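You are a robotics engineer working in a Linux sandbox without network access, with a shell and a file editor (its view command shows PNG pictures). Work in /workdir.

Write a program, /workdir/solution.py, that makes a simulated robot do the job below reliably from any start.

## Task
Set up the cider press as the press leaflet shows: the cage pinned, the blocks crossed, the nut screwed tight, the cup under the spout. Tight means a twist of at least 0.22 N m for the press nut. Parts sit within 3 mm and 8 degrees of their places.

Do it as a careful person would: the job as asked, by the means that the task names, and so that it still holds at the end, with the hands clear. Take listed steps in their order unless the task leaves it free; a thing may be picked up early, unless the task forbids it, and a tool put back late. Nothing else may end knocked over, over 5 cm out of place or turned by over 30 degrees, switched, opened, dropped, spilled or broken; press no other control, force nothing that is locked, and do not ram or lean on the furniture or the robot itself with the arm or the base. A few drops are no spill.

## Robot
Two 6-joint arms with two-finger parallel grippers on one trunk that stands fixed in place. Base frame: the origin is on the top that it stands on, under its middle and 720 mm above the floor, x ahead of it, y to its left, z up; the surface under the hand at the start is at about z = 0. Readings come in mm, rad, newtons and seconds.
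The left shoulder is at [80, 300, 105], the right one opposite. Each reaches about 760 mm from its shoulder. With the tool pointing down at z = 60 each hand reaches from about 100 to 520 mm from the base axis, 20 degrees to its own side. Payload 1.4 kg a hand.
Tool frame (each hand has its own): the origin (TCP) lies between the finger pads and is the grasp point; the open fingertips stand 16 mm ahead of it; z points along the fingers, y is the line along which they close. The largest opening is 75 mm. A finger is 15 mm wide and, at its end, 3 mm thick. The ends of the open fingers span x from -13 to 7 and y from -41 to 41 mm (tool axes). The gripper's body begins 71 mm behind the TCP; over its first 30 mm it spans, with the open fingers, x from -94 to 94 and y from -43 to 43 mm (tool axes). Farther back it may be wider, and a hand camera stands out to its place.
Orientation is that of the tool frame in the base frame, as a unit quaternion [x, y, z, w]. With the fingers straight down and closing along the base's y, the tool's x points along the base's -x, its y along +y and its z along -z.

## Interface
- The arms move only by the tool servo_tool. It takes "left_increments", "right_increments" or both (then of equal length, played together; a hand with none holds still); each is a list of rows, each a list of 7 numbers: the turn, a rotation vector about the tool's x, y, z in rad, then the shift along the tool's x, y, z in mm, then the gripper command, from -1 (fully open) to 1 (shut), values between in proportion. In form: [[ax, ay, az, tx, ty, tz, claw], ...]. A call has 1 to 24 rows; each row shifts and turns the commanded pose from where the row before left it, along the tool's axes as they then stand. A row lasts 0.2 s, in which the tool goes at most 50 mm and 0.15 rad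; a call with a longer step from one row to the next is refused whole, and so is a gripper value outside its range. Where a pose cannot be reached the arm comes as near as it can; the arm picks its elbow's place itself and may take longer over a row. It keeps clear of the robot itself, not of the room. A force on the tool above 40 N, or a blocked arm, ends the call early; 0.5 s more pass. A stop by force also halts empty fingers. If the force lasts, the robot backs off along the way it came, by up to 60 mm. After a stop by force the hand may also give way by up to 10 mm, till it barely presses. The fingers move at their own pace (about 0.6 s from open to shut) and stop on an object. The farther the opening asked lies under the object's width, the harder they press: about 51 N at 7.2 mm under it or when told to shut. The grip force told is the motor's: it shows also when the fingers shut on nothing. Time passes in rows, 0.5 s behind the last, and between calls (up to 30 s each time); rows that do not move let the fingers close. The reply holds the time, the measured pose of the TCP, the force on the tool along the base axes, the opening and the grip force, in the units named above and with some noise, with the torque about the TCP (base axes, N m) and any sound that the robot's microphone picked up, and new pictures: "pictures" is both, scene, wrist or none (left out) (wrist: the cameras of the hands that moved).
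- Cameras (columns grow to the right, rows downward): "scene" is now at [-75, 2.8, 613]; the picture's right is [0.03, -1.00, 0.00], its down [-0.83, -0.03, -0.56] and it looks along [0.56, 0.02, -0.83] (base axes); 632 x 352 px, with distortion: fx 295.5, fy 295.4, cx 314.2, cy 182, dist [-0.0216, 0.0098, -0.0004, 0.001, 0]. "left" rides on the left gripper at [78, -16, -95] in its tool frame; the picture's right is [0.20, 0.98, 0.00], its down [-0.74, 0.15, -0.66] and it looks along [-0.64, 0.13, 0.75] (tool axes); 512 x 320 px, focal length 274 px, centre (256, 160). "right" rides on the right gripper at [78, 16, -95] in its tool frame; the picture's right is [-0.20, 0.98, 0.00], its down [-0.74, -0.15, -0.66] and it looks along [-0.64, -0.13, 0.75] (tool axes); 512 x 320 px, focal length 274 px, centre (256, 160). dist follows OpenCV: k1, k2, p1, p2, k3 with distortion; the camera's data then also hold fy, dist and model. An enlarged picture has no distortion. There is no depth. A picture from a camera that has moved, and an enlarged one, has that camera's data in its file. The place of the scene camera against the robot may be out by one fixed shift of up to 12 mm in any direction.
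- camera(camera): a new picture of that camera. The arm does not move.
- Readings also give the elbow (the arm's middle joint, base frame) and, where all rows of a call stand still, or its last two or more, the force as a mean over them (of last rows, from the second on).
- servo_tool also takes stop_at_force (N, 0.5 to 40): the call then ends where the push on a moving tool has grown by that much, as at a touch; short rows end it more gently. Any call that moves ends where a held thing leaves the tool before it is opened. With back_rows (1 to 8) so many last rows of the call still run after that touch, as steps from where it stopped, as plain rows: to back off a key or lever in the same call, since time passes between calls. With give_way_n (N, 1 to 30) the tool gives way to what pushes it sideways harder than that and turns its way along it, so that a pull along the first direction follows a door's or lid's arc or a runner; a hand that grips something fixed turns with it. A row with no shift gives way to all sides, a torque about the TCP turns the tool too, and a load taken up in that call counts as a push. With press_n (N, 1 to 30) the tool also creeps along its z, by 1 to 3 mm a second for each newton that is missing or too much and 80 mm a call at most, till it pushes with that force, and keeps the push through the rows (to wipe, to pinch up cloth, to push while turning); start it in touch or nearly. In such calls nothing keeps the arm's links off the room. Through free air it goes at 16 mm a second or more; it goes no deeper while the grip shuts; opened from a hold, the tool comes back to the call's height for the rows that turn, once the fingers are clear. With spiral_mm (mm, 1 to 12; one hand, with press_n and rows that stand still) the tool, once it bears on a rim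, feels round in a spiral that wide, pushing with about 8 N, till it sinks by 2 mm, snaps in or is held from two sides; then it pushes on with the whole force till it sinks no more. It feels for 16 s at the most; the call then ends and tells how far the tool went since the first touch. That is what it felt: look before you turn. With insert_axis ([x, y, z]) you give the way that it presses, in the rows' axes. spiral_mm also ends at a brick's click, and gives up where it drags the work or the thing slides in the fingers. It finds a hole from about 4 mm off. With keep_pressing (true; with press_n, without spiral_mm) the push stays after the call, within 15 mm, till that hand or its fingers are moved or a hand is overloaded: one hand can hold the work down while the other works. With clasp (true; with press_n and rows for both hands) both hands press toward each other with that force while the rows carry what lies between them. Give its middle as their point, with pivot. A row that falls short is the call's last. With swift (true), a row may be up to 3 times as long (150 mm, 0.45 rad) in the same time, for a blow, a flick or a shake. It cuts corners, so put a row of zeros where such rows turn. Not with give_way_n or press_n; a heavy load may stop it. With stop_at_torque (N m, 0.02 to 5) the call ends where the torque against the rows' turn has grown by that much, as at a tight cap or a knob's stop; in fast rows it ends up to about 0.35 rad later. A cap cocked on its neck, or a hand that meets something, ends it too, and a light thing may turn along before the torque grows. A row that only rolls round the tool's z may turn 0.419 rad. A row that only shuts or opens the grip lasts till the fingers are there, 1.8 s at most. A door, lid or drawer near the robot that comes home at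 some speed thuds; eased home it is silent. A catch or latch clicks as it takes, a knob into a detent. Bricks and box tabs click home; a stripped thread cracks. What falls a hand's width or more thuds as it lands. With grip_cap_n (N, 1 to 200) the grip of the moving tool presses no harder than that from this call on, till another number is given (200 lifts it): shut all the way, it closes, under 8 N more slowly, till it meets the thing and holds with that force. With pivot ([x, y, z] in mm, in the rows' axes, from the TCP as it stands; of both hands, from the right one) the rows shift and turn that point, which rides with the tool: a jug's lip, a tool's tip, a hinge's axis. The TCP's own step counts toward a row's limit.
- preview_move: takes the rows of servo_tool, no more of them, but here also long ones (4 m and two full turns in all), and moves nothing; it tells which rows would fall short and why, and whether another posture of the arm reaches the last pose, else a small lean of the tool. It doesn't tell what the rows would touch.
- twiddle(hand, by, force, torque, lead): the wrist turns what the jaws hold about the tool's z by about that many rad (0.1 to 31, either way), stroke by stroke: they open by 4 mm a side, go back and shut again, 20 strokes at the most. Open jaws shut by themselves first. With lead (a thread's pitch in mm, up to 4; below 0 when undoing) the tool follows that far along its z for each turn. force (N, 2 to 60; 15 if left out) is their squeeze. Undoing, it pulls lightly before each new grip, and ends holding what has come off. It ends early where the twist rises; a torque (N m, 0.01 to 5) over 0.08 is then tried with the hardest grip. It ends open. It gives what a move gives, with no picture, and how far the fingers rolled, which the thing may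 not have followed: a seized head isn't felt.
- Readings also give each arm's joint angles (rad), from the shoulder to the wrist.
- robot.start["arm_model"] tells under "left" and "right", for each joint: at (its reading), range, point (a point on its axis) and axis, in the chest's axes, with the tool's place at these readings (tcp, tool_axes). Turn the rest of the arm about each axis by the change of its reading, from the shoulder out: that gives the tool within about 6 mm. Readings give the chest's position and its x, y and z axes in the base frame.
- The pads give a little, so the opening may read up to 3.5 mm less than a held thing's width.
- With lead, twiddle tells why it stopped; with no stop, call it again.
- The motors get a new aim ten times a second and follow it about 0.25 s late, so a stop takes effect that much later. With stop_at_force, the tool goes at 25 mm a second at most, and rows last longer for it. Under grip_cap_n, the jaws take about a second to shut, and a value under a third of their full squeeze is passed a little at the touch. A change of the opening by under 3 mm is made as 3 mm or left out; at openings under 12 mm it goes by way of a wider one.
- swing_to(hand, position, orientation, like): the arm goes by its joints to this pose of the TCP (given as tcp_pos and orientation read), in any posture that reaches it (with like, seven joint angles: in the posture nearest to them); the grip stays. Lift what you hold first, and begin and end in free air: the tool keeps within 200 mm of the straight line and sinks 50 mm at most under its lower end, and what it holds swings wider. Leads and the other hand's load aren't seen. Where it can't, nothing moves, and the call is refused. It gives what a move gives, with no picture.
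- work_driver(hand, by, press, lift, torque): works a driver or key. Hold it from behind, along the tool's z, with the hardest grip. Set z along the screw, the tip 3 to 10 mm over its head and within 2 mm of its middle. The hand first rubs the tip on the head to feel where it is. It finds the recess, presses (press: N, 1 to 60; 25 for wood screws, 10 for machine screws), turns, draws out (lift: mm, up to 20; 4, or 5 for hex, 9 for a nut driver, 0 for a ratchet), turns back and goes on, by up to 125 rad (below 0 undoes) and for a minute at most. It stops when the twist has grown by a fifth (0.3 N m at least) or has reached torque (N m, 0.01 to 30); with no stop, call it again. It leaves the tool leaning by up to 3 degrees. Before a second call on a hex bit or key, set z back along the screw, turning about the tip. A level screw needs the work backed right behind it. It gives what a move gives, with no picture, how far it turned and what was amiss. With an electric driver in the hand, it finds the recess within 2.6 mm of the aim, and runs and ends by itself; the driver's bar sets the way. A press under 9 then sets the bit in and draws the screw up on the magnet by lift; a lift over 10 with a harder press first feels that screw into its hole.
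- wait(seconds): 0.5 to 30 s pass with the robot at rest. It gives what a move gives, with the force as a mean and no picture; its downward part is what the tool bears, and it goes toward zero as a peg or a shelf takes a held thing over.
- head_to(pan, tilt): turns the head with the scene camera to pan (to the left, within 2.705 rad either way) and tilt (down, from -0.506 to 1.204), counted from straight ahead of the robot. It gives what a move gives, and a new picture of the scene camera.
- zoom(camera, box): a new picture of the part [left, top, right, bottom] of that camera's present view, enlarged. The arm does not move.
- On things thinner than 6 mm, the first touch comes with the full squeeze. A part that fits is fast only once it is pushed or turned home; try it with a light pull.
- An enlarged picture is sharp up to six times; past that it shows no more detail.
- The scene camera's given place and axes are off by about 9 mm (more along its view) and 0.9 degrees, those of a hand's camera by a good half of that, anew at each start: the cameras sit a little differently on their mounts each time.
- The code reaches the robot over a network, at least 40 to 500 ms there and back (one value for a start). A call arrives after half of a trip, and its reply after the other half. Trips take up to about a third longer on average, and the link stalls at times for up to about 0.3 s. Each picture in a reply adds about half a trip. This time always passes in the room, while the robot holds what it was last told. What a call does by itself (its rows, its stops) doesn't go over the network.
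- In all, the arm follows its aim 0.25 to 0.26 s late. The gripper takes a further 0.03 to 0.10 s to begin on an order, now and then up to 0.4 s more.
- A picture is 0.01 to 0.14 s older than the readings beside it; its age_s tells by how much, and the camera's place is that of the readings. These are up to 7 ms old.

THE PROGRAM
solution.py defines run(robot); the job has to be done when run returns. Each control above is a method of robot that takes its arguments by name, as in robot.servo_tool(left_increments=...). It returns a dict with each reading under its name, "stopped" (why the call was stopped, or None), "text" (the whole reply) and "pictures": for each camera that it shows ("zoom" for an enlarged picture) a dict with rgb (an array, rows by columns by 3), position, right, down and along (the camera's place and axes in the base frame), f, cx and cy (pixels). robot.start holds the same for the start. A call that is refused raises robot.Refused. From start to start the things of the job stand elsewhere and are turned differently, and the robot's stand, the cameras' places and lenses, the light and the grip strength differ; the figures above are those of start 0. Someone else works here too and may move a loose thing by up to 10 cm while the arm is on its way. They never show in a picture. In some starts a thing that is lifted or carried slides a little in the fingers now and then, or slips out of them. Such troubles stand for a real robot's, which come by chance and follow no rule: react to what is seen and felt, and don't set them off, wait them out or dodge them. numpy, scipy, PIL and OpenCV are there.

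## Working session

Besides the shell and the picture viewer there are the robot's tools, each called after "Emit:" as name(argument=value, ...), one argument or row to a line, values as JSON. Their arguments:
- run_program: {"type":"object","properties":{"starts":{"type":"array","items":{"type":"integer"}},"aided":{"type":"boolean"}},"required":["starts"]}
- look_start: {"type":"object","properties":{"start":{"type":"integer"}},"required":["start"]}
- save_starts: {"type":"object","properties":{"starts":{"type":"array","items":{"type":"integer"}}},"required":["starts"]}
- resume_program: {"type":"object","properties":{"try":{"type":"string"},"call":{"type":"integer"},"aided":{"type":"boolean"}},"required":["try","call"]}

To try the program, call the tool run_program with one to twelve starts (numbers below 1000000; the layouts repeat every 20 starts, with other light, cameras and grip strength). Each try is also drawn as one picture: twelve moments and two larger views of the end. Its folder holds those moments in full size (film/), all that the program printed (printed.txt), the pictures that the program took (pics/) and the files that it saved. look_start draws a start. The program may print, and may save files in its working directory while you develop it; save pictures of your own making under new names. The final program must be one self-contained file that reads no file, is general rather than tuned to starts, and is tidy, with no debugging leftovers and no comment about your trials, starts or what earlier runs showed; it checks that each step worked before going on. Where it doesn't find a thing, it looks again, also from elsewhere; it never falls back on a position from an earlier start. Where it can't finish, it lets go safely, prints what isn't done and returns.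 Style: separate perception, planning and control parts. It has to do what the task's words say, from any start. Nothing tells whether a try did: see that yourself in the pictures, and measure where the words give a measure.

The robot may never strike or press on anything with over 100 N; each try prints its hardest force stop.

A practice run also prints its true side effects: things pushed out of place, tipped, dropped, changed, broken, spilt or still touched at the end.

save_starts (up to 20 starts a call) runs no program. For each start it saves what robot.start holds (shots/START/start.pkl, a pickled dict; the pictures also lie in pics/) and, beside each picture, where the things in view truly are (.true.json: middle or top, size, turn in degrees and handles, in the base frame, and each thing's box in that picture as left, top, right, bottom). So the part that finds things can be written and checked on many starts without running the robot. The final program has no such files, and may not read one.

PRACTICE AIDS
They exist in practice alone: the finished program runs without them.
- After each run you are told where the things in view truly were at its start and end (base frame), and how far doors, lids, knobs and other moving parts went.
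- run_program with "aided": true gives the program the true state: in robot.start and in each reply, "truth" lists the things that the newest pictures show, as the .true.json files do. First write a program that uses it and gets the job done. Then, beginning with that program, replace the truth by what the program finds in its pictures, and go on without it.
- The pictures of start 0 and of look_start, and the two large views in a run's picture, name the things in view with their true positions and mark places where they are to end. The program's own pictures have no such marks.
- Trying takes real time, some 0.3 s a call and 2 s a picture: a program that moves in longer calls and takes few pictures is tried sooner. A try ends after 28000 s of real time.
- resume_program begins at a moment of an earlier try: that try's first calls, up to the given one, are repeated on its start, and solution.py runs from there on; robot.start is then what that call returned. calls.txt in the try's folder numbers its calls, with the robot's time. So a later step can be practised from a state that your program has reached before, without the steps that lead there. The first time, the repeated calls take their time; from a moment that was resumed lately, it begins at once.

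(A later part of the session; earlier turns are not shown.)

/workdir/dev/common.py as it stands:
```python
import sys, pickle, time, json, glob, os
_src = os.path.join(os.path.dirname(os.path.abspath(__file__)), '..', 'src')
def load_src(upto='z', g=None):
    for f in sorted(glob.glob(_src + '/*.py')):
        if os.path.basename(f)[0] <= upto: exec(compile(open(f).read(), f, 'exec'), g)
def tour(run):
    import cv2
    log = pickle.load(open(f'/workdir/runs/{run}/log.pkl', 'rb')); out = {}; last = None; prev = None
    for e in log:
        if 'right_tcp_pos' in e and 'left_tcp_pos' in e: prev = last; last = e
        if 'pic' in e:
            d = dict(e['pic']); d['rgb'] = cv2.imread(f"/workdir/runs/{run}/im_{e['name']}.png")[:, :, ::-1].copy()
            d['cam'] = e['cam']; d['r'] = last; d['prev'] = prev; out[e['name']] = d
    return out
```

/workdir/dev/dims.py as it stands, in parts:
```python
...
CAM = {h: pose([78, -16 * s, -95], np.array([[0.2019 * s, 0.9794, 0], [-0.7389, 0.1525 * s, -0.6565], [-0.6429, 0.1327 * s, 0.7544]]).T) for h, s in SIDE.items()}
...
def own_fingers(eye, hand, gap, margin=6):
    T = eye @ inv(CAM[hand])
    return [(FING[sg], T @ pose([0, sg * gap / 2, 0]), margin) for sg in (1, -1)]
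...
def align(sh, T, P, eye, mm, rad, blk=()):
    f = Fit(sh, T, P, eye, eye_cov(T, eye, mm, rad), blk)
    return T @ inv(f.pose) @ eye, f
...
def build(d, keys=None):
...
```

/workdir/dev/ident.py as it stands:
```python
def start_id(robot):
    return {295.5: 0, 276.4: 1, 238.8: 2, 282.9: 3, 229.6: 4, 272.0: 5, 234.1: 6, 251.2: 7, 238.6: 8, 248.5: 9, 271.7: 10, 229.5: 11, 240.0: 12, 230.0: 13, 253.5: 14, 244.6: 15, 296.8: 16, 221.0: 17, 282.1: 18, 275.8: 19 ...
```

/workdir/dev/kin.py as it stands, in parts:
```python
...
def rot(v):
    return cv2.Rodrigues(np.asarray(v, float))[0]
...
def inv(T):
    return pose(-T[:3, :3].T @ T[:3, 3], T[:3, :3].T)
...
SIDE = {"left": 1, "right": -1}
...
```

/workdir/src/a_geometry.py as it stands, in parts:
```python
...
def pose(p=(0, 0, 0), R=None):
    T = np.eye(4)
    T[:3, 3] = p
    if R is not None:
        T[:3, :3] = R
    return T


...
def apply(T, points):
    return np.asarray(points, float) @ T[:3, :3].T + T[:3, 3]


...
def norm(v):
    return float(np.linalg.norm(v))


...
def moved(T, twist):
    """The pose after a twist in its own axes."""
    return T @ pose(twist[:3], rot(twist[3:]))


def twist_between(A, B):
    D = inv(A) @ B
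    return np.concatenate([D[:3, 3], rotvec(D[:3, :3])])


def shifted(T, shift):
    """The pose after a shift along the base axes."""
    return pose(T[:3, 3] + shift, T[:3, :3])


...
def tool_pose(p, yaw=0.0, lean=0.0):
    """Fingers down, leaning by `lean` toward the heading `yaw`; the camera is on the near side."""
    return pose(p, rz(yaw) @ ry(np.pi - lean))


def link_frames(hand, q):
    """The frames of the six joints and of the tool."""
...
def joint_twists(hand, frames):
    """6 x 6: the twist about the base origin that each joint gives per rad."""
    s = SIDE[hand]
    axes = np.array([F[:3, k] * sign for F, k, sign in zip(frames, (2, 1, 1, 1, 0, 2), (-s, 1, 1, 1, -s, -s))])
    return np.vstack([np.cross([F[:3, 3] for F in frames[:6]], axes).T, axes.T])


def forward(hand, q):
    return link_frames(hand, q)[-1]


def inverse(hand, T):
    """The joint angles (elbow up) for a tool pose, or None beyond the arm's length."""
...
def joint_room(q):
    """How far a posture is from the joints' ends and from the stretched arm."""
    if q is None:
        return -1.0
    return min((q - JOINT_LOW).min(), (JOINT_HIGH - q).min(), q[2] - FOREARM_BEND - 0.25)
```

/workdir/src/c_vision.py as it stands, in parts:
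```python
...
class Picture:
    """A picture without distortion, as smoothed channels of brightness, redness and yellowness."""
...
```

```bash
cd /workdir; cat > dev/armfit.py <<'EOF'
from dims import *
from scipy.optimize import least_squares
d, bodies, pics, eyes, cam = pickle.load(open('/workdir/tmp/set.pkl','rb'))
t = tour('006_start5'); shapes = build(d, ['press']); W = bodies[(5,'press')][1]
print(t['t00']['r']['text'])
keys = ['t%02d'%i for i in range(30)]
Q=[];Qp=[];E=[];I=[];TOLD=[]
for k in keys:
    P = Picture(t[k],'right'); q = np.delete(t[k]['r']['right_joint angles'],2); qp=np.delete(t[k]['prev']['right_joint angles'],2)
    e, f = align(shapes['press'], W, P, eyes[k], 1, 0.004, own_fingers(eyes[k],'right',75))
    Q.append(q);Qp.append(qp);E.append(e);I.append(f.information);TOLD.append(P.told)
    print(k, q, twist_between(forward('right',q)@CAM['right'],P.told)*[1,1,1,57.3,57.3,57.3], twist_between(P.told@inv(CAM['right']), e@inv(CAM['right']))*[1,1,1,57.3,57.3,57.3], '%.2f'%f.match)
pickle.dump((Q,Qp,E,I,TOLD,W),open('/workdir/tmp/arm.pkl','wb'))
EOF
cd dev; python armfit.py
```

```text
clock: 16.6
left_tcp_pos: [380.0, 300.3, 217.2]
left_orientation: [0.0, 0.969, 0.0, 0.245]
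left_ft_force: [0.4, 0.2, 0.0]
left_wrist_torque: [0.01, 0.03, 0.03]
left_finger_gap: 75.0
left_grip_force: 0.0
left_joint angles: [-0.002, -0.054, 0.0, 1.539, 1.162, 1.569, -0.002]
left_elbow: [65.9, 300.0, 369.0]
right_tcp_pos: [144.7, -99.1, 269.6]
right_orientation: [-0.012, 0.943, 0.192, 0.272]
right_ft_force: [2.3, 0.4, 0.7]
right_wrist_torque: [0.05, 0.02, 0.13]
right_finger_gap: 75.0
right_grip_force: 0.0
right_joint angles: [1.304, -0.487, 0.0, 1.679, 1.389, 1.976, 1.161]
right_elbow: [33.0, -399.9, 338.0]
right joints allow a turn about the tool's z of: [0.873, -3.665]
chest position: [0.1, -0.1, 105.2]
chest axes: [[1.0, 0.0, 0.0], [0.0, 1.0, 0.0], [0.0, 0.0, 1.0]]
head pan, tilt: [0.0, 1.002]
t00 [ 1.3  -0.49  1.68  1.39  1.98  1.16] [ 0.7  -0.22  1.21  0.02  0.    0.  ] [  2.6  -10.55   4.82   1.12   0.26  -0.61] 0.72
t01 [ 0.81 -0.58  1.77  1.3   1.51  0.64] [ 0.93 -0.06  1.47  0.01 -0.06  0.07] [ 4.41 -8.57  3.66  0.6   0.89  0.05] 0.75
t02 [ 0.92 -0.59  1.69  1.4   1.56  0.77] [ 0.9  -0.5   1.48  0.04 -0.02  0.05] [ 4.15 -9.14  3.59  0.65  0.77  0.08] 0.72
t03 [ 0.99 -0.68  1.75  1.39  1.67  0.89] [ 1.14 -0.11  1.38  0.06 -0.09 -0.  ] [ 4.11 -9.34  3.34  0.75  0.38  0.07] 0.72
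t04 [ 1.03 -0.27  1.51  1.41  1.88  1.22] [ 1.27 -0.54  1.08 -0.07 -0.04  0.09] [  0.77 -10.32   5.6    1.15   0.29  -0.25] 0.75
t05 [ 1.15 -0.37  1.57  1.44  1.85  1.15] [ 1.16 -0.77  1.2   0.04 -0.09 -0.12] [  1.49 -11.1    4.87   1.09   0.22  -0.18] 0.72
t06 [ 1.53 -0.5   1.74  1.45  2.2   1.51] [ 1.22 -0.42  1.05  0.   -0.03  0.09] [  1.   -11.05   5.62   1.24  -0.32  -0.98] 0.73
t07 [ 0.88 -0.62  1.73  1.41  1.46  0.6 ] [ 0.8   0.15  1.6  -0.02 -0.06 -0.04] [ 5.53 -8.98  3.46  0.45  1.05 -0.12] 0.73
t08 [ 0.55 -0.67  1.83  1.32  1.22  0.37] [ 0.75 -0.05  1.78 -0.08  0.04 -0.01] [ 4.97 -6.34  2.62  0.07  0.9   0.77] 0.75
t09 [ 1.33 -0.59  1.79  1.36  2.08  1.33] [ 0.99 -0.1   1.11 -0.04  0.04  0.04] [  1.73 -11.28   5.     1.08  -0.08  -0.79] 0.73
t10 [ 0.94 -0.42  1.62  1.38  1.66  0.93] [ 1.   -0.46  1.25  0.02 -0.07  0.  ] [ 2.89 -8.91  4.59  1.02  0.43  0.07] 0.74
t11 [ 0.93 -0.32  1.56  1.42  1.73  1.07] [ 1.08 -0.5   0.36  0.06  0.06 -0.06] [ 0.85 -9.26  5.24  1.14  0.48  0.27] 0.73
t12 [ 0.73 -0.8   1.8   1.4   1.49  0.63] [ 0.87 -0.18  1.65 -0.09 -0.09  0.01] [ 5.26 -8.29  1.46  0.13  0.29  0.2 ] 0.73
t13 [ 1.16 -0.5   1.58  1.42  1.81  0.99] [ 0.72 -0.07  1.22  0.    0.01  0.01] [  4.11 -10.36   4.21   0.95   0.56  -0.41] 0.74
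t14 [ 1.13 -0.25  1.53  1.42  1.83  1.27] [ 1.33  0.09  0.74 -0.01  0.03  0.13] [  1.02 -10.72   5.33   1.12   0.31  -0.44] 0.70
t15 [ 0.48 -0.84  1.91  1.29  1.19  0.37] [ 0.43 -0.37  1.64  0.   -0.11  0.03] [ 5.54 -5.24  0.8  -0.26  0.34  0.42] 0.75
t16 [ 1.45 -0.5   1.68  1.42  2.15  1.47] [ 0.97 -0.61  1.01 -0.03 -0.01 -0.03] [  0.91 -11.66   5.38   1.15  -0.2   -0.95] 0.73
t17 [ 1.19 -0.25  1.58  1.41  2.13  1.57] [ 1.21 -0.95  0.77 -0.06 -0.02  0.01] [  0.28 -10.17   5.44   1.01  -0.17  -1.13] 0.72
t18 [ 1.38 -0.58  1.73  1.38  2.04  1.29] [ 1.43 -0.62  1.43  0.03 -0.08  0.04] [  2.   -11.46   4.71   1.2   -0.03  -0.71] 0.73
t19 [ 0.72 -0.5   1.69  1.42  1.35  0.23] [ 0.56  0.23  1.23 -0.   -0.06  0.03] [ 5.14 -5.36  3.58  0.06  1.05  0.57] 0.77
t20 [ 1.1  -0.56  1.67  1.43  1.71  0.8 ] [ 1.05  0.5   1.03 -0.02  0.08  0.08] [ 4.81 -8.64  4.42  0.91  0.66 -0.08] 0.71
t21 [ 0.77 -0.61  1.71  1.44  1.53  0.55] [ 0.92  0.01  1.36 -0.02  0.02  0.04] [ 4.99 -7.32  3.72  0.48  0.8   0.12] 0.74
t22 [ 1.12 -0.73  1.83  1.35  1.73  0.74] [ 0.73 -0.26  1.43  0.04 -0.09  0.03] [ 5.56 -9.31  1.83  0.42  0.46 -0.17] 0.74
t23 [ 1.05 -0.23  1.52  1.39  1.89  1.27] [ 1.55 -0.54  0.98 -0.05 -0.05  0.12] [  1.37 -10.2    5.23   1.04   0.3   -0.62] 0.73
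t24 [ 0.8  -0.68  1.71  1.41  1.47  0.61] [ 0.69 -0.28  1.4  -0.04 -0.05  0.01] [ 5.95 -7.82  1.79  0.32  0.45 -0.03] 0.75
t25 [ 0.69 -0.78  1.78  1.44  1.49  0.69] [ 1.1  -0.34  1.37 -0.03  0.01  0.04] [ 5.16 -8.78  1.47  0.07  0.26  0.17] 0.72
t26 [ 1.01 -0.29  1.58  1.39  1.79  1.18] [ 0.73 -0.15  0.86 -0.02  0.06  0.01] [  0.23 -10.56   4.99   1.03   0.54  -0.03] 0.76
t27 [ 1.01 -0.5   1.71  1.33  1.84  1.17] [ 0.63 -0.4   0.77  0.05 -0.01 -0.06] [ 2.01 -9.56  4.68  0.99  0.23 -0.13] 0.75
t28 [ 1.15 -0.3   1.6   1.37  1.99  1.35] [ 1.25 -0.27  0.87  0.03 -0.04  0.11] [  0.74 -10.52   5.82   1.15   0.15  -0.64] 0.75
t29 [ 1.15 -0.33  1.56  1.44  1.98  1.34] [ 0.86  0.55  0.66 -0.03  0.09  0.3 ] [  0.63 -10.53   6.15   1.34   0.01  -0.51] 0.73
```

```bash
cd /workdir; cat > dev/armfit2.py <<'EOF'
from dims import *
from scipy.optimize import least_squares
Q,Qp,E,I,TOLD,W = pickle.load(open('/workdir/tmp/arm.pkl','rb'))
def torque(h,q):
    F=link_frames(h,q); S=joint_twists(h,F)
    # masses: upper arm, forearm, wrist, gripper
    pts=[(1,1.4,apply(F[1],[0,0,132])),(2,1.0,apply(F[2],[-50,0,130])),(3,0.45,apply(F[3],[0,0,60])),(4,0.4,F[4][:3,3]),(5,0.7,apply(F[5],[10,0,70]))]
    tq=np.zeros(6)
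    for j,m,p in pts:
        w=np.concatenate([[0,0,-9.81*m],np.cross(p,[0,0,-9.81*m])]); tq[:j+1]+=(S.T@w)[:j+1]/1000
    return tq
TQ=[torque('right',q) for q in Q]; print(np.array(TQ).mean(0), np.array(TQ).std(0))
def model(x,i):
    q=Q[i]; dq=x[:6]+x[12:18]*TQ[i]+x[18:24]*np.tanh((Q[i]-Qp[i])/0.01)+x[24:30]*(Q[i]-np.mean(Q,0))
    F=link_frames('right',q); S=joint_twists('right',F); tw=S@dq
    return moved(pose(tw[:3],rot(tw[3:]))@TOLD[i], x[6:12])
def run(sig,name):
    def res(z):
        x=z*sig; r=[z]
        Wp=moved(W,x[30:36])
        for i in range(30):
            tw=twist_between(Wp, model(x,i)@inv(E[i])@W)
            C=np.linalg.inv(I[i]+1e-6*np.eye(6))+np.diag([.2**2]*3+[.001**2]*3)
            r.append(np.linalg.cholesky(np.linalg.inv(C)).T@tw)
        return np.concatenate(r)
    s=least_squares(res,np.zeros(36)); x=s.x*sig
    C=np.linalg.inv(s.jac.T@s.jac); sd=np.sqrt(np.diag(C))*sig
    Wp=moved(W,x[30:36])@pose([0,0,130])
    R=np.array([twist_between(Wp, model(x,i)@inv(E[i])@W@pose([0,0,130])) for i in range(30)])*[1,1,1,57.3,57.3,57.3]
    print(name,'cost',2*s.cost,'rms',R.std(0)); 
    for nm,a,k in (('off',0,57.3),('mount',6,np.array([1,1,1,57.3,57.3,57.3])),('compl',12,57.3),('back',18,57.3),('gain',24,100),('press',30,np.array([1,1,1,57.3,57.3,57.3]))): 
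        if sig[a:a+6].max()>1e-5: print('   ',nm,x[a:a+6]*k,'~',sd[a:a+6]*k)
e=1e-7
base=[0.02]*6+[4]*3+[0.01]*3
P=[1,1,1,e,e,0.005]
run(np.array(base+[e]*18+P),'offsets')
run(np.array(base+[0.01,0.005,0.005,0.02,0.02,0.02]+[e]*12+P),'+compl')
run(np.array(base+[0.01,0.005,0.005,0.02,0.02,0.02]+[0.005]*6+[e]*6+P),'+back')
run(np.array(base+[0.01,0.005,0.005,0.02,0.02,0.02]+[0.005]*6+[0.01]*6+P),'+gain')
EOF
cd dev; python armfit2.py
```

```text
[ 0.    0.8   4.85  0.81 -0.03 -0.03] [0.   1.42 0.19 0.12 0.09 0.  ]
offsets cost 500.29120355072195 rms [0.41 0.4  0.72 0.19 0.17 0.18]
    off [-0.96  0.68 -1.03  1.87 -0.76 -0.24] ~ [0.18 0.09 0.16 0.1  0.03 0.48]
    mount [-2.81 -8.13  3.56 -0.87  0.07  0.26] ~ [1.1  0.47 0.38 0.06 0.31 0.36]
    press [-0.74  2.3   0.28  0.    0.   -0.88] ~ [0.52 0.72 0.52 0.   0.   0.18]
+compl cost 432.71753696687836 rms [0.35 0.41 0.65 0.18 0.14 0.19]
    off [-0.82  0.2  -1.01  1.64 -0.61 -0.23] ~ [0.18 0.15 0.48 0.25 0.04 0.48]
    mount [-1.64 -4.67  1.26 -0.6  -0.04  0.15] ~ [1.13 0.73 0.57 0.07 0.32 0.36]
    compl [ 0.    0.05  0.12 -0.18 -1.05 -0.38] ~ [0.57 0.02 0.05 0.11 0.33 1.12]
    press [-1.79  1.41  2.85  0.    0.   -0.79] ~ [0.55 0.73 0.8  0.   0.   0.19]
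+back cost 373.5518323270576 rms [0.35 0.38 0.59 0.17 0.14 0.18]
    off [-0.79  0.24 -1.06  1.61 -0.59 -0.13] ~ [0.18 0.15 0.49 0.25 0.04 0.48]
    mount [-1.85 -4.71  1.68 -0.67  0.09  0.17] ~ [1.13 0.74 0.59 0.08 0.32 0.36]
    compl [-0.    0.07  0.12 -0.03 -0.56 -0.57] ~ [0.57 0.02 0.06 0.11 0.34 1.12]
    back [-0.06 -0.07 -0.04 -0.   -0.05 -0.01] ~ [0.01 0.02 0.01 0.01 0.01 0.03]
    press [-1.57  1.48  2.62  0.    0.   -0.75] ~ [0.57 0.73 0.81 0.   0.   0.19]
+gain cost 331.83495834159305 rms [0.31 0.37 0.53 0.16 0.14 0.2 ]
    off [-0.78  0.13 -1.68  0.63 -0.42 -0.09] ~ [0.18 0.18 0.53 0.35 0.06 0.48]
    mount [-1.67 -2.75  0.42 -0.5   0.15  0.09] ~ [1.15 0.86 0.67 0.1  0.33 0.37]
    compl [ 0.   -0.15  0.42  0.42  1.18 -0.63] ~ [0.57 0.06 0.09 0.16 0.68 1.12]
    back [-0.05 -0.07 -0.04 -0.01 -0.06 -0.03] ~ [0.01 0.02 0.01 0.01 0.01 0.03]
    gain [-0.27  3.01 -0.12  2.11  1.35 -0.04] ~ [0.21 0.87 0.29 0.5  0.51 0.29]
    press [-1.43  1.33  2.06  0.    0.   -0.71] ~ [0.61 0.74 0.89 0.   0.   0.19]
```

```bash
cd /workdir; cat > dev/lag.py <<'EOF'
from dims import *
def read_pose(r,h): return pose(r[h+'_tcp_pos'], Rotation.from_quat(r[h+'_orientation']).as_matrix())
for run,sid in (('006_start5',5),('006_start3',3),('005_start2',2),('004_start7',7)):
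    try: log=pickle.load(open(f'/workdir/runs/{run}/log.pkl','rb'))
    except Exception as e: print(run,e); continue
    st=pickle.load(open(f'/workdir/shots/{sid}/start.pkl','rb'))
    cmd={h:read_pose(st,h) for h in SIDE}; last={h:np.delete(st[h+'_joint angles'],2) for h in SIDE}
    print(run); n=0
    for e in log:
        if 'call' not in e: continue
        name,kw=e['call']
        if name!='servo_tool': continue
        for h in SIDE:
            rows=kw.get(h+'_increments')
            if not rows: continue
            for r in rows: prev=cmd[h]; cmd[h]=moved(cmd[h],np.array(r[3:6]+r[:3]))
            qc=inverse(h,cmd[h]); qr=inverse(h,read_pose(e,h)); q=np.delete(e[h+'_joint angles'],2)
            n+=1
            if n<22: print(h[0],'dq',(q-last[h]),'lag mrad',((qc-qr)*1000).round(0),'mm',(cmd[h][:3,3]-e[h+'_tcp_pos']).round(1))
            last[h]=q
EOF
cd dev; python lag.py
```

```text
006_start5
l dq [-0.01 -0.5   0.21 -0.21  0.01 -0.01] lag mrad [ -1.  -0. -10.   6.  -0.  -1.] mm [0.2 0.2 2.8]
r dq [ 0.   -0.55  0.15 -0.21  0.01 -0.  ] lag mrad [-7. -1. -3. -3. -3. -4.] mm [ 0.8 -1.8  1.8]
r dq [ 1.3  -0.4   0.25  0.18  0.4   1.16] lag mrad [19.  0.  1. 10. 16. 16.] mm [-2.1 -0.8 -0.9]
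r dq [-0.49 -0.1   0.09 -0.09 -0.47 -0.52] lag mrad [ 4.  0. -5.  3.  0.  0.] mm [-0.8  0.2  1.4]
r dq [ 0.11 -0.   -0.08  0.1   0.05  0.13] lag mrad [-8. -3. -7.  7. -5. -5.] mm [-0.3 -1.7  2.1]
r dq [ 0.08 -0.1   0.06 -0.01  0.11  0.12] lag mrad [-8. -8.  7.  0.  1. -4.] mm [ 0.4 -2.3 -1.1]
r dq [ 0.04  0.42 -0.24  0.02  0.22  0.34] lag mrad [ -1.  12. -22.  14.   2.   1.] mm [0.9 0.3 2.8]
r dq [ 0.12 -0.11  0.06  0.03 -0.04 -0.08] lag mrad [ 7. -9.  7.  7.  0.  0.] mm [-2.8 -2.7 -1. ]
r dq [ 0.38 -0.13  0.17  0.01  0.36  0.36] lag mrad [ 3. -9.  8. -0.  4. -2.] mm [ 0.  -1.9 -0.6]
r dq [-0.65 -0.12 -0.01 -0.04 -0.75 -0.91] lag mrad [-18.  -5.  -7.  -2. -19. -17.] mm [ 0.4 -0.3  3.4]
r dq [-0.33 -0.05  0.1  -0.09 -0.24 -0.22] lag mrad [-4. -5.  3. -5. -6. -3.] mm [-0.1  0.2  0.5]
r dq [ 0.79  0.07 -0.03  0.03  0.87  0.96] lag mrad [ 8. -3. -1.  3. 10.  5.] mm [-0.3 -0.5  1.1]
r dq [-0.4   0.17 -0.17  0.03 -0.42 -0.41] lag mrad [ -8.   2.  -8.  10.  -9. -10.] mm [-0.6 -1.6  1.1]
r dq [-0.    0.11 -0.06  0.03  0.07  0.15] lag mrad [ 6. -2. -0.  3.  8.  7.] mm [-0.5 -0.5  0.4]
r dq [-0.21 -0.48  0.23 -0.02 -0.23 -0.44] lag mrad [-23. -15.  12.  -3. -24. -20.] mm [-1.7 -1.4 -1.3]
r dq [ 0.43  0.3  -0.21  0.02  0.32  0.35] lag mrad [  7. -12.   6.  10.   6.   4.] mm [-2.2 -4.  -0.9]
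r dq [-0.03  0.25 -0.05 -0.    0.02  0.29] lag mrad [ 1. -1. -2. -4.  3.  1.] mm [0.5 0.9 1.3]
r dq [-0.66 -0.59  0.38 -0.12 -0.64 -0.9 ] lag mrad [-11.  -3.   4.   3. -13. -13.] mm [-0.8 -0.5 -0.7]
r dq [ 0.97  0.33 -0.24  0.13  0.96  1.1 ] lag mrad [ 0. -5.  3.  2.  3. -1.] mm [ 0.2 -1.7  0.1]
r dq [-0.26  0.25 -0.09 -0.02 -0.02  0.1 ] lag mrad [-3.  7. -9. -4. -5.  2.] mm [1.1 2.6 1.4]
r dq [ 0.19 -0.32  0.15 -0.03 -0.1  -0.28] lag mrad [ 6. -5.  5. -4. -7. -1.] mm [-2.3  0.7 -0.5]
006_start3
l dq [-0.01 -0.49  0.18 -0.23 -0.   -0.01] lag mrad [ 2. -9. 12. -7. 10.  4.] mm [-1.3  0.8 -0.8]
r dq [-0.   -0.56  0.15 -0.22  0.   -0.01] lag mrad [-3. -1.  1. -1.  1. -1.] mm [ 0.1 -1.2  0.1]
l dq [-1.43 -0.29  0.19 -0.01 -0.01 -0.02] lag mrad [-5. -3.  0. -1. -6. -8.] mm [-0.6 -0.1  0.7]
l dq [ 1.43  0.2  -0.15 -0.04  0.01  0.01] lag mrad [ 2.  1. -5. -2.  8.  2.] mm [1.1 0.4 1.3]
r dq [ 0.77 -0.15  0.13 -0.28 -0.01 -0.01] lag mrad [ 4. -2. -3.  1. -1. -4.] mm [-1.1  0.5  1.6]
r dq [ 0.33  0.22  0.41 -0.52 -0.01 -0.51] lag mrad [  4.   7.   3. -10.  -4.  -2.] mm [-1.4  2.5 -2.7]
r dq [ 0.09  0.25 -0.35  0.21  0.03  0.67] lag mrad [ 3.  2. -3.  3.  2.  4.] mm [-1.   0.4  0. ]
005_start2
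l dq [-0.01 -0.5   0.19 -0.21  0.   -0.01] lag mrad [-1. -4.  8. -9.  2. -1.] mm [ 0.4  0.6 -0.7]
l dq [-0.35  0.17  0.05  0.31 -0.5   0.27] lag mrad [-3.  5. -0.  6. -7.  5.] mm [-0.2 -0.6 -0.2]
l dq [ 0.52 -0.45  0.45 -0.46  0.5  -0.26] lag mrad [ 7. -2.  5. -7. 10.  1.] mm [ 0.4 -0.1 -0.6]
l dq [ 0.26  1.11 -1.21  0.18 -0.16  0.71] lag mrad [  6.  15. -22.  10.  -5.   1.] mm [-0.2 -3.8 -0.9]
004_start7
r dq [ 0.04 -0.35 -0.08 -0.05  0.01  1.04] lag mrad [-5. -5. -1. -5. -1. -2.] mm [-0.4 -1.2  2. ]
r dq [0. 0. 0. 0. 0. 0.] lag mrad [-5. -5. -2. -5. -2. -2.] mm [-0.5 -1.2  2.1]
r dq [0. 0. 0. 0. 0. 0.] lag mrad [-5. -6. -1. -5. -2. -2.] mm [-0.5 -1.2  2. ]
r dq [0. 0. 0. 0. 0. 0.] lag mrad [-5. -6. -1. -5. -2. -2.] mm [-0.5 -1.2  2. ]
r dq [ 0. -0.  0.  0.  0.  0.] lag mrad [-8. -7.  4. -6. -4. -5.] mm [-1.2 -1.1  0.8]
r dq [ 0. -0.  0.  0.  0. -0.] lag mrad [-4. -6.  6. -5.  0.  0.] mm [-0.9 -0.3 -0.1]
r dq [ 0. -0.  0.  0.  0.  0.] lag mrad [-6. -9.  8. -7. -2. -3.] mm [-1.3 -0.2 -0. ]
r dq [ 0.   -0.01  0.01  0.    0.    0.  ] lag mrad [-6. -6.  6. -8. -2. -3.] mm [-0.9 -0.8 -0. ]
r dq [ 0.76  0.53 -0.44 -0.16 -0.06 -0.5 ] lag mrad [  0.  -7.  14. -11.  -7.  -8.] mm [ 0.1  1.1 -0.9]
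```

```bash
cd /workdir
cat > tmp/exp7.py <<'EOF'
import signal, pickle, time
def read_pose(r,h): return pose(r[h+'_tcp_pos'], Rotation.from_quat(r[h+'_orientation']).as_matrix())
def rows_of(T0, path, claw):
    out=[]
    for T in path:
        t=twist_between(T0,T); out.append([float(v) for v in (*t[3:],*t[:3],claw)]); T0=T
    return out
def run(robot):
    def boom(*a): raise RuntimeError('watchdog')
    signal.signal(signal.SIGALRM, boom); signal.alarm(1200)
    sid=start_id(robot); log=[]; S={'r':robot.start}; rng=np.random.default_rng(sid)
    def call(name, tag='', **kw):
        t=time.time(); r=getattr(robot,name)(**kw)
        if 'left_tcp_pos' in r and 'right_tcp_pos' in r: S['r']=r
        e={k:v for k,v in r.items() if k!='pictures'}; e['call']=(name,kw); e['real']=time.time()-t; e['tag']=tag; log.append(e); return r
    def snap(name,cam,box=None):
        r=call('zoom',camera=cam,box=[float(b) for b in box]) if box is not None else call('camera',camera=cam)
        p=list(r['pictures'].values())[0]; cv2.imwrite('im_%s.png'%name,p['rgb'][:,:,::-1])
        log[-1].update(pic={k:v for k,v in p.items() if k!='rgb'},name=name,cam=cam)
    def go(goals, claw=-1, n=None, tag=''):
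        for m in range(n or 2,25):
            kw={}
            for h,T in goals.items():
                T0=read_pose(S['r'],h); q0=inverse(h,T0); q1=inverse(h,T)
                kw[h+'_increments']=rows_of(T0,[forward(h,q0+(q1-q0)*(0.5-0.5*math.cos(np.pi*(i+1)/m))) for i in range(m)],claw)
            R=np.vstack(list(kw.values()))
            if np.linalg.norm(R[:,:3],axis=1).max()<0.14 and np.linalg.norm(R[:,3:6],axis=1).max()<48: break
        return call('servo_tool',tag=tag,**kw)
    try:
        go({h:shifted(read_pose(S['r'],h),[0,0,50]) for h in SIDE})
        go({h:forward(h,np.array([0,-0.55,1.65,1.0,np.pi/2,0])) for h in SIDE})
        call('head_to',pan=0.0,tilt=1.0)
        snap('s','scene',[0,0,632,352])
        p=list(robot.start['pictures'].values()); f=robot.start['pictures']['scene']['f']
        k=0
        for v in (-0.30,0.13):
            for u in (-0.68,0,0.68):
                w=0.44*f; hh=w*352/632; cu=np.clip(316+u*f*(0.85 if v<0 else 1),w,632-w); cv=176+v*f
                snap('m%d'%k,'scene',[cu-w,cv-hh,cu+w,cv+hh]); k+=1
        for i,c in enumerate((-1,-0.3,0.4,1)):
            go({h:tool_pose([250+30*i,(330-20*i)*s,200],0.15*s*(1-i),0.15) for h,s in SIDE.items()},claw=c,n=5)
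            snap('l%d'%i,'left'); snap('r%d'%i,'right')
        h='right' if sid%2 else 'left'
        base=tool_pose([250,-190,255],0.4,0.5) if h=='right' else tool_pose([240,-60,230],-1.0,0.9)
        go({h:base},tag='base')
        mode=(sid//2)%3
        def step(d,n,tag,**kw):
            T0=read_pose(S['r'],h); path=[shifted(T0,np.array(d,float)*(i+1)/n) for i in range(n)]
            return call('servo_tool',tag=tag,**{h+'_increments':rows_of(T0,path,-1)},**kw)
        if mode==0:
            for ax in range(3):
                for sg in (1,)*6+(-1,)*8+(1,)*2: step(np.eye(3)[ax]*sg*0.7,1,'ax%d'%ax)
        elif mode==1:
            for i in range(8):
                goal=shifted(base,rng.uniform(-12,12,3))
                for j in range(6):
                    T0=read_pose(S['r'],h)
                    if j<2: call('servo_tool',tag='it%d'%j,**{h+'_increments':rows_of(T0,[goal],-1)})
                    else: step(goal[:3,3]-T0[:3,3],1,'it%d'%j)
                    log[-1]['goal']=goal
        else:
            for i in range(3):
                for sg in (1,-1):
                    for j in range(3): step([0,0,sg*5],2,'z')
            for i in range(3):
                step([0,0,30],6,'up'); call('wait',tag='w',seconds=1.0); step([0,0,-30],6,'down',stop_at_force=8); call('wait',tag='w',seconds=1.0)
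            for i in range(6):
                step(rng.uniform(-8,8,3),1,'rnd')
                T0=read_pose(S['r'],h); path=[shifted(T0,a*np.array([math.cos(k*2.1),math.sin(k*2.1),math.sin(k*3.1+1)])) for k,a in enumerate((3,2.5,2,1.5,1,0.5,0))]
                call('servo_tool',tag='dither',**{h+'_increments':rows_of(T0,path,-1)})
    except Exception as e: print('ERR',repr(e))
    pickle.dump(log,open('log.pkl','wb'))
EOF
cat src/a_geometry.py dev/ident.py tmp/exp7.py > solution.py; cd dev; python -c "
from dims import *
print(forward('left',np.array([0,-0.55,1.65,1.0,np.pi/2,0])))
for h,s in SIDE.items():
  for i in range(4): print(inverse(h,tool_pose([250+30*i,(330-20*i)*s,200],0.15*s*(1-i),0.15)))
for d in ([0,0,0],[12,12,30],[12,-12,12]): print(inverse('right',shifted(tool_pose([250,-190,255],0.4,0.5),d)),inverse('left',shifted(tool_pose([240,-60,230],-1.0,0.9),d)))
for s in range(20):
  st=pickle.load(open(f'/workdir/shots/{s}/start.pkl','rb'))
  print(s,[(st[h+'_tcp_pos'], round(joint_room(inverse(h,shifted(pose(st[h+'_tcp_pos'], Rotation.from_quat(st[h+'_orientation']).as_matrix()),[0,0,50]))),2)) for h in SIDE], st['head pan, tilt'], st['chest position'])
"
```

```text
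[[ -0.5    0.     0.86 318.27]
 [  0.     1.     0.   300.  ]
 [ -0.86   0.    -0.5  335.42]
 [  0.     0.     0.     1.  ]]
[-0.16 -0.22  1.71  1.51  1.57 -0.01]
[-0.04 -0.12  1.62  1.49  1.56 -0.04]
[ 0.05 -0.01  1.52  1.48  1.56 -0.1 ]
[ 0.12  0.11  1.39  1.49  1.54 -0.18]
[-0.16 -0.22  1.71  1.51  1.57 -0.01]
[-0.04 -0.12  1.62  1.49  1.56 -0.04]
[ 0.05 -0.01  1.52  1.48  1.56 -0.1 ]
[ 0.12  0.11  1.39  1.49  1.54 -0.18]
[ 0.55 -0.35  1.6   1.4   1.64  0.13] [ 1.14 -0.1   1.72  0.62  1.68  0.09]
[ 0.57 -0.22  1.38  1.5   1.65  0.15] [ 1.09 -0.09  1.59  0.74  1.64  0.06]
[ 0.46 -0.31  1.52  1.43  1.6   0.06] [ 1.12 -0.03  1.61  0.66  1.67  0.08]
0 [([397.8, 296.3, 111.5], np.float64(-0.06)), ([398.7, -296.4, 118.8], np.float64(-0.11))] [0.031, 0.976] [0.1, -0.1, 105.0]
1 [([397.5, 296.7, 111.9], np.float64(-0.06)), ([398.2, -295.9, 118.8], np.float64(-0.12))] [0.014, 1.094] [-0.0, -0.1, 104.9]
2 [([396.7, 295.9, 113.2], np.float64(-0.07)), ([399.3, -296.0, 118.6], np.float64(-0.11))] [-0.052, 0.894] [-0.1, 0.1, 105.1]
3 [([392.6, 296.0, 113.5], np.float64(-0.08)), ([398.7, -296.6, 119.0], np.float64(-0.12))] [0.038, 0.902] [-0.0, 0.0, 105.1]
4 [([398.6, 296.4, 112.5], np.float64(-0.06)), ([398.4, -296.3, 119.2], np.float64(-0.12))] [-0.047, 0.899] [0.1, 0.0, 104.9]
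5 [([399.5, 296.3, 111.1], np.float64(-0.05)), ([399.2, -296.0, 118.4], np.float64(-0.11))] [0.063, 1.087] [0.1, -0.1, 105.2]
6 [([395.2, 296.2, 112.8], np.float64(-0.07)), ([398.7, -296.4, 118.8], np.float64(-0.11))] [-0.122, 1.03] [0.0, -0.0, 104.9]
7 [([397.7, 295.9, 108.3], np.float64(-0.04)), ([168.5, -536.1, 117.6], np.float64(0.05))] [0.108, 1.021] [0.0, 0.1, 105.1]
8 [([397.7, 296.9, 148.6], np.float64(-0.26)), ([400.0, -297.0, 115.9], np.float64(-0.09))] [-0.387, 1.038] [-0.1, -0.1, 105.1]
9 [([398.5, 296.5, 112.9], np.float64(-0.06)), ([397.8, -296.6, 119.5], np.float64(-0.12))] [-0.077, 0.981] [0.0, -0.1, 105.0]
10 [([398.4, 295.8, 112.4], np.float64(-0.06)), ([399.5, -296.6, 119.0], np.float64(-0.11))] [0.04, 1.11] [0.1, -0.2, 104.9]
11 [([398.1, 296.1, 112.0], np.float64(-0.06)), ([398.9, -295.9, 118.9], np.float64(-0.11))] [-0.037, 0.948] [0.2, 0.1, 104.8]
12 [([397.3, 296.1, 116.3], np.float64(-0.08)), ([395.4, -296.6, 123.1], np.float64(-0.14))] [0.035, 0.923] [-0.0, -0.1, 105.0]
13 [([399.5, 296.2, 113.7], np.float64(-0.06)), ([398.3, -296.1, 119.6], np.float64(-0.12))] [-0.028, 1.011] [0.0, 0.1, 105.1]
14 [([398.1, 295.8, 112.7], np.float64(-0.06)), ([399.6, -296.3, 118.7], np.float64(-0.11))] [-0.042, 0.916] [-0.1, -0.2, 104.8]
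15 [([398.0, 296.0, 127.2], np.float64(-0.14)), ([397.4, -296.4, 126.7], np.float64(-0.15))] [-0.042, 1.105] [0.1, -0.1, 105.0]
16 [([398.4, 295.7, 110.3], np.float64(-0.05)), ([226.2, -503.7, 116.5], np.float64(0.05))] [0.021, 1.014] [0.1, 0.0, 105.0]
17 [([398.3, 295.8, 116.9], np.float64(-0.08)), ([395.1, -296.9, 124.2], np.float64(-0.14))] [-0.061, 1.056] [-0.0, 0.1, 105.1]
18 [([398.7, 296.0, 112.3], np.float64(-0.06)), ([399.0, -296.3, 118.5], np.float64(-0.11))] [-0.091, 1.014] [-0.1, 0.1, 105.2]
19 [([393.8, 295.9, 112.4], np.float64(-0.08)), ([399.6, -296.4, 116.3], np.float64(-0.1))] [0.014, 1.068] [0.0, 0.1, 104.8]
```

```bash
cd /workdir; sed -i "s/go({h:shifted(read_pose(S\['r'\],h),\[0,0,50\]) for h in SIDE})/go({h:shifted(read_pose(S['r'],h),[0,0,70])@pose(R=ry(-0.45)) for h in SIDE})/" tmp/exp7.py; grep -n "0,0,70" tmp/exp7.py; cat src/a_geometry.py dev/ident.py tmp/exp7.py > solution.py
```

```text
30:        go({h:shifted(read_pose(S['r'],h),[0,0,70])@pose(R=ry(-0.45)) for h in SIDE})
```

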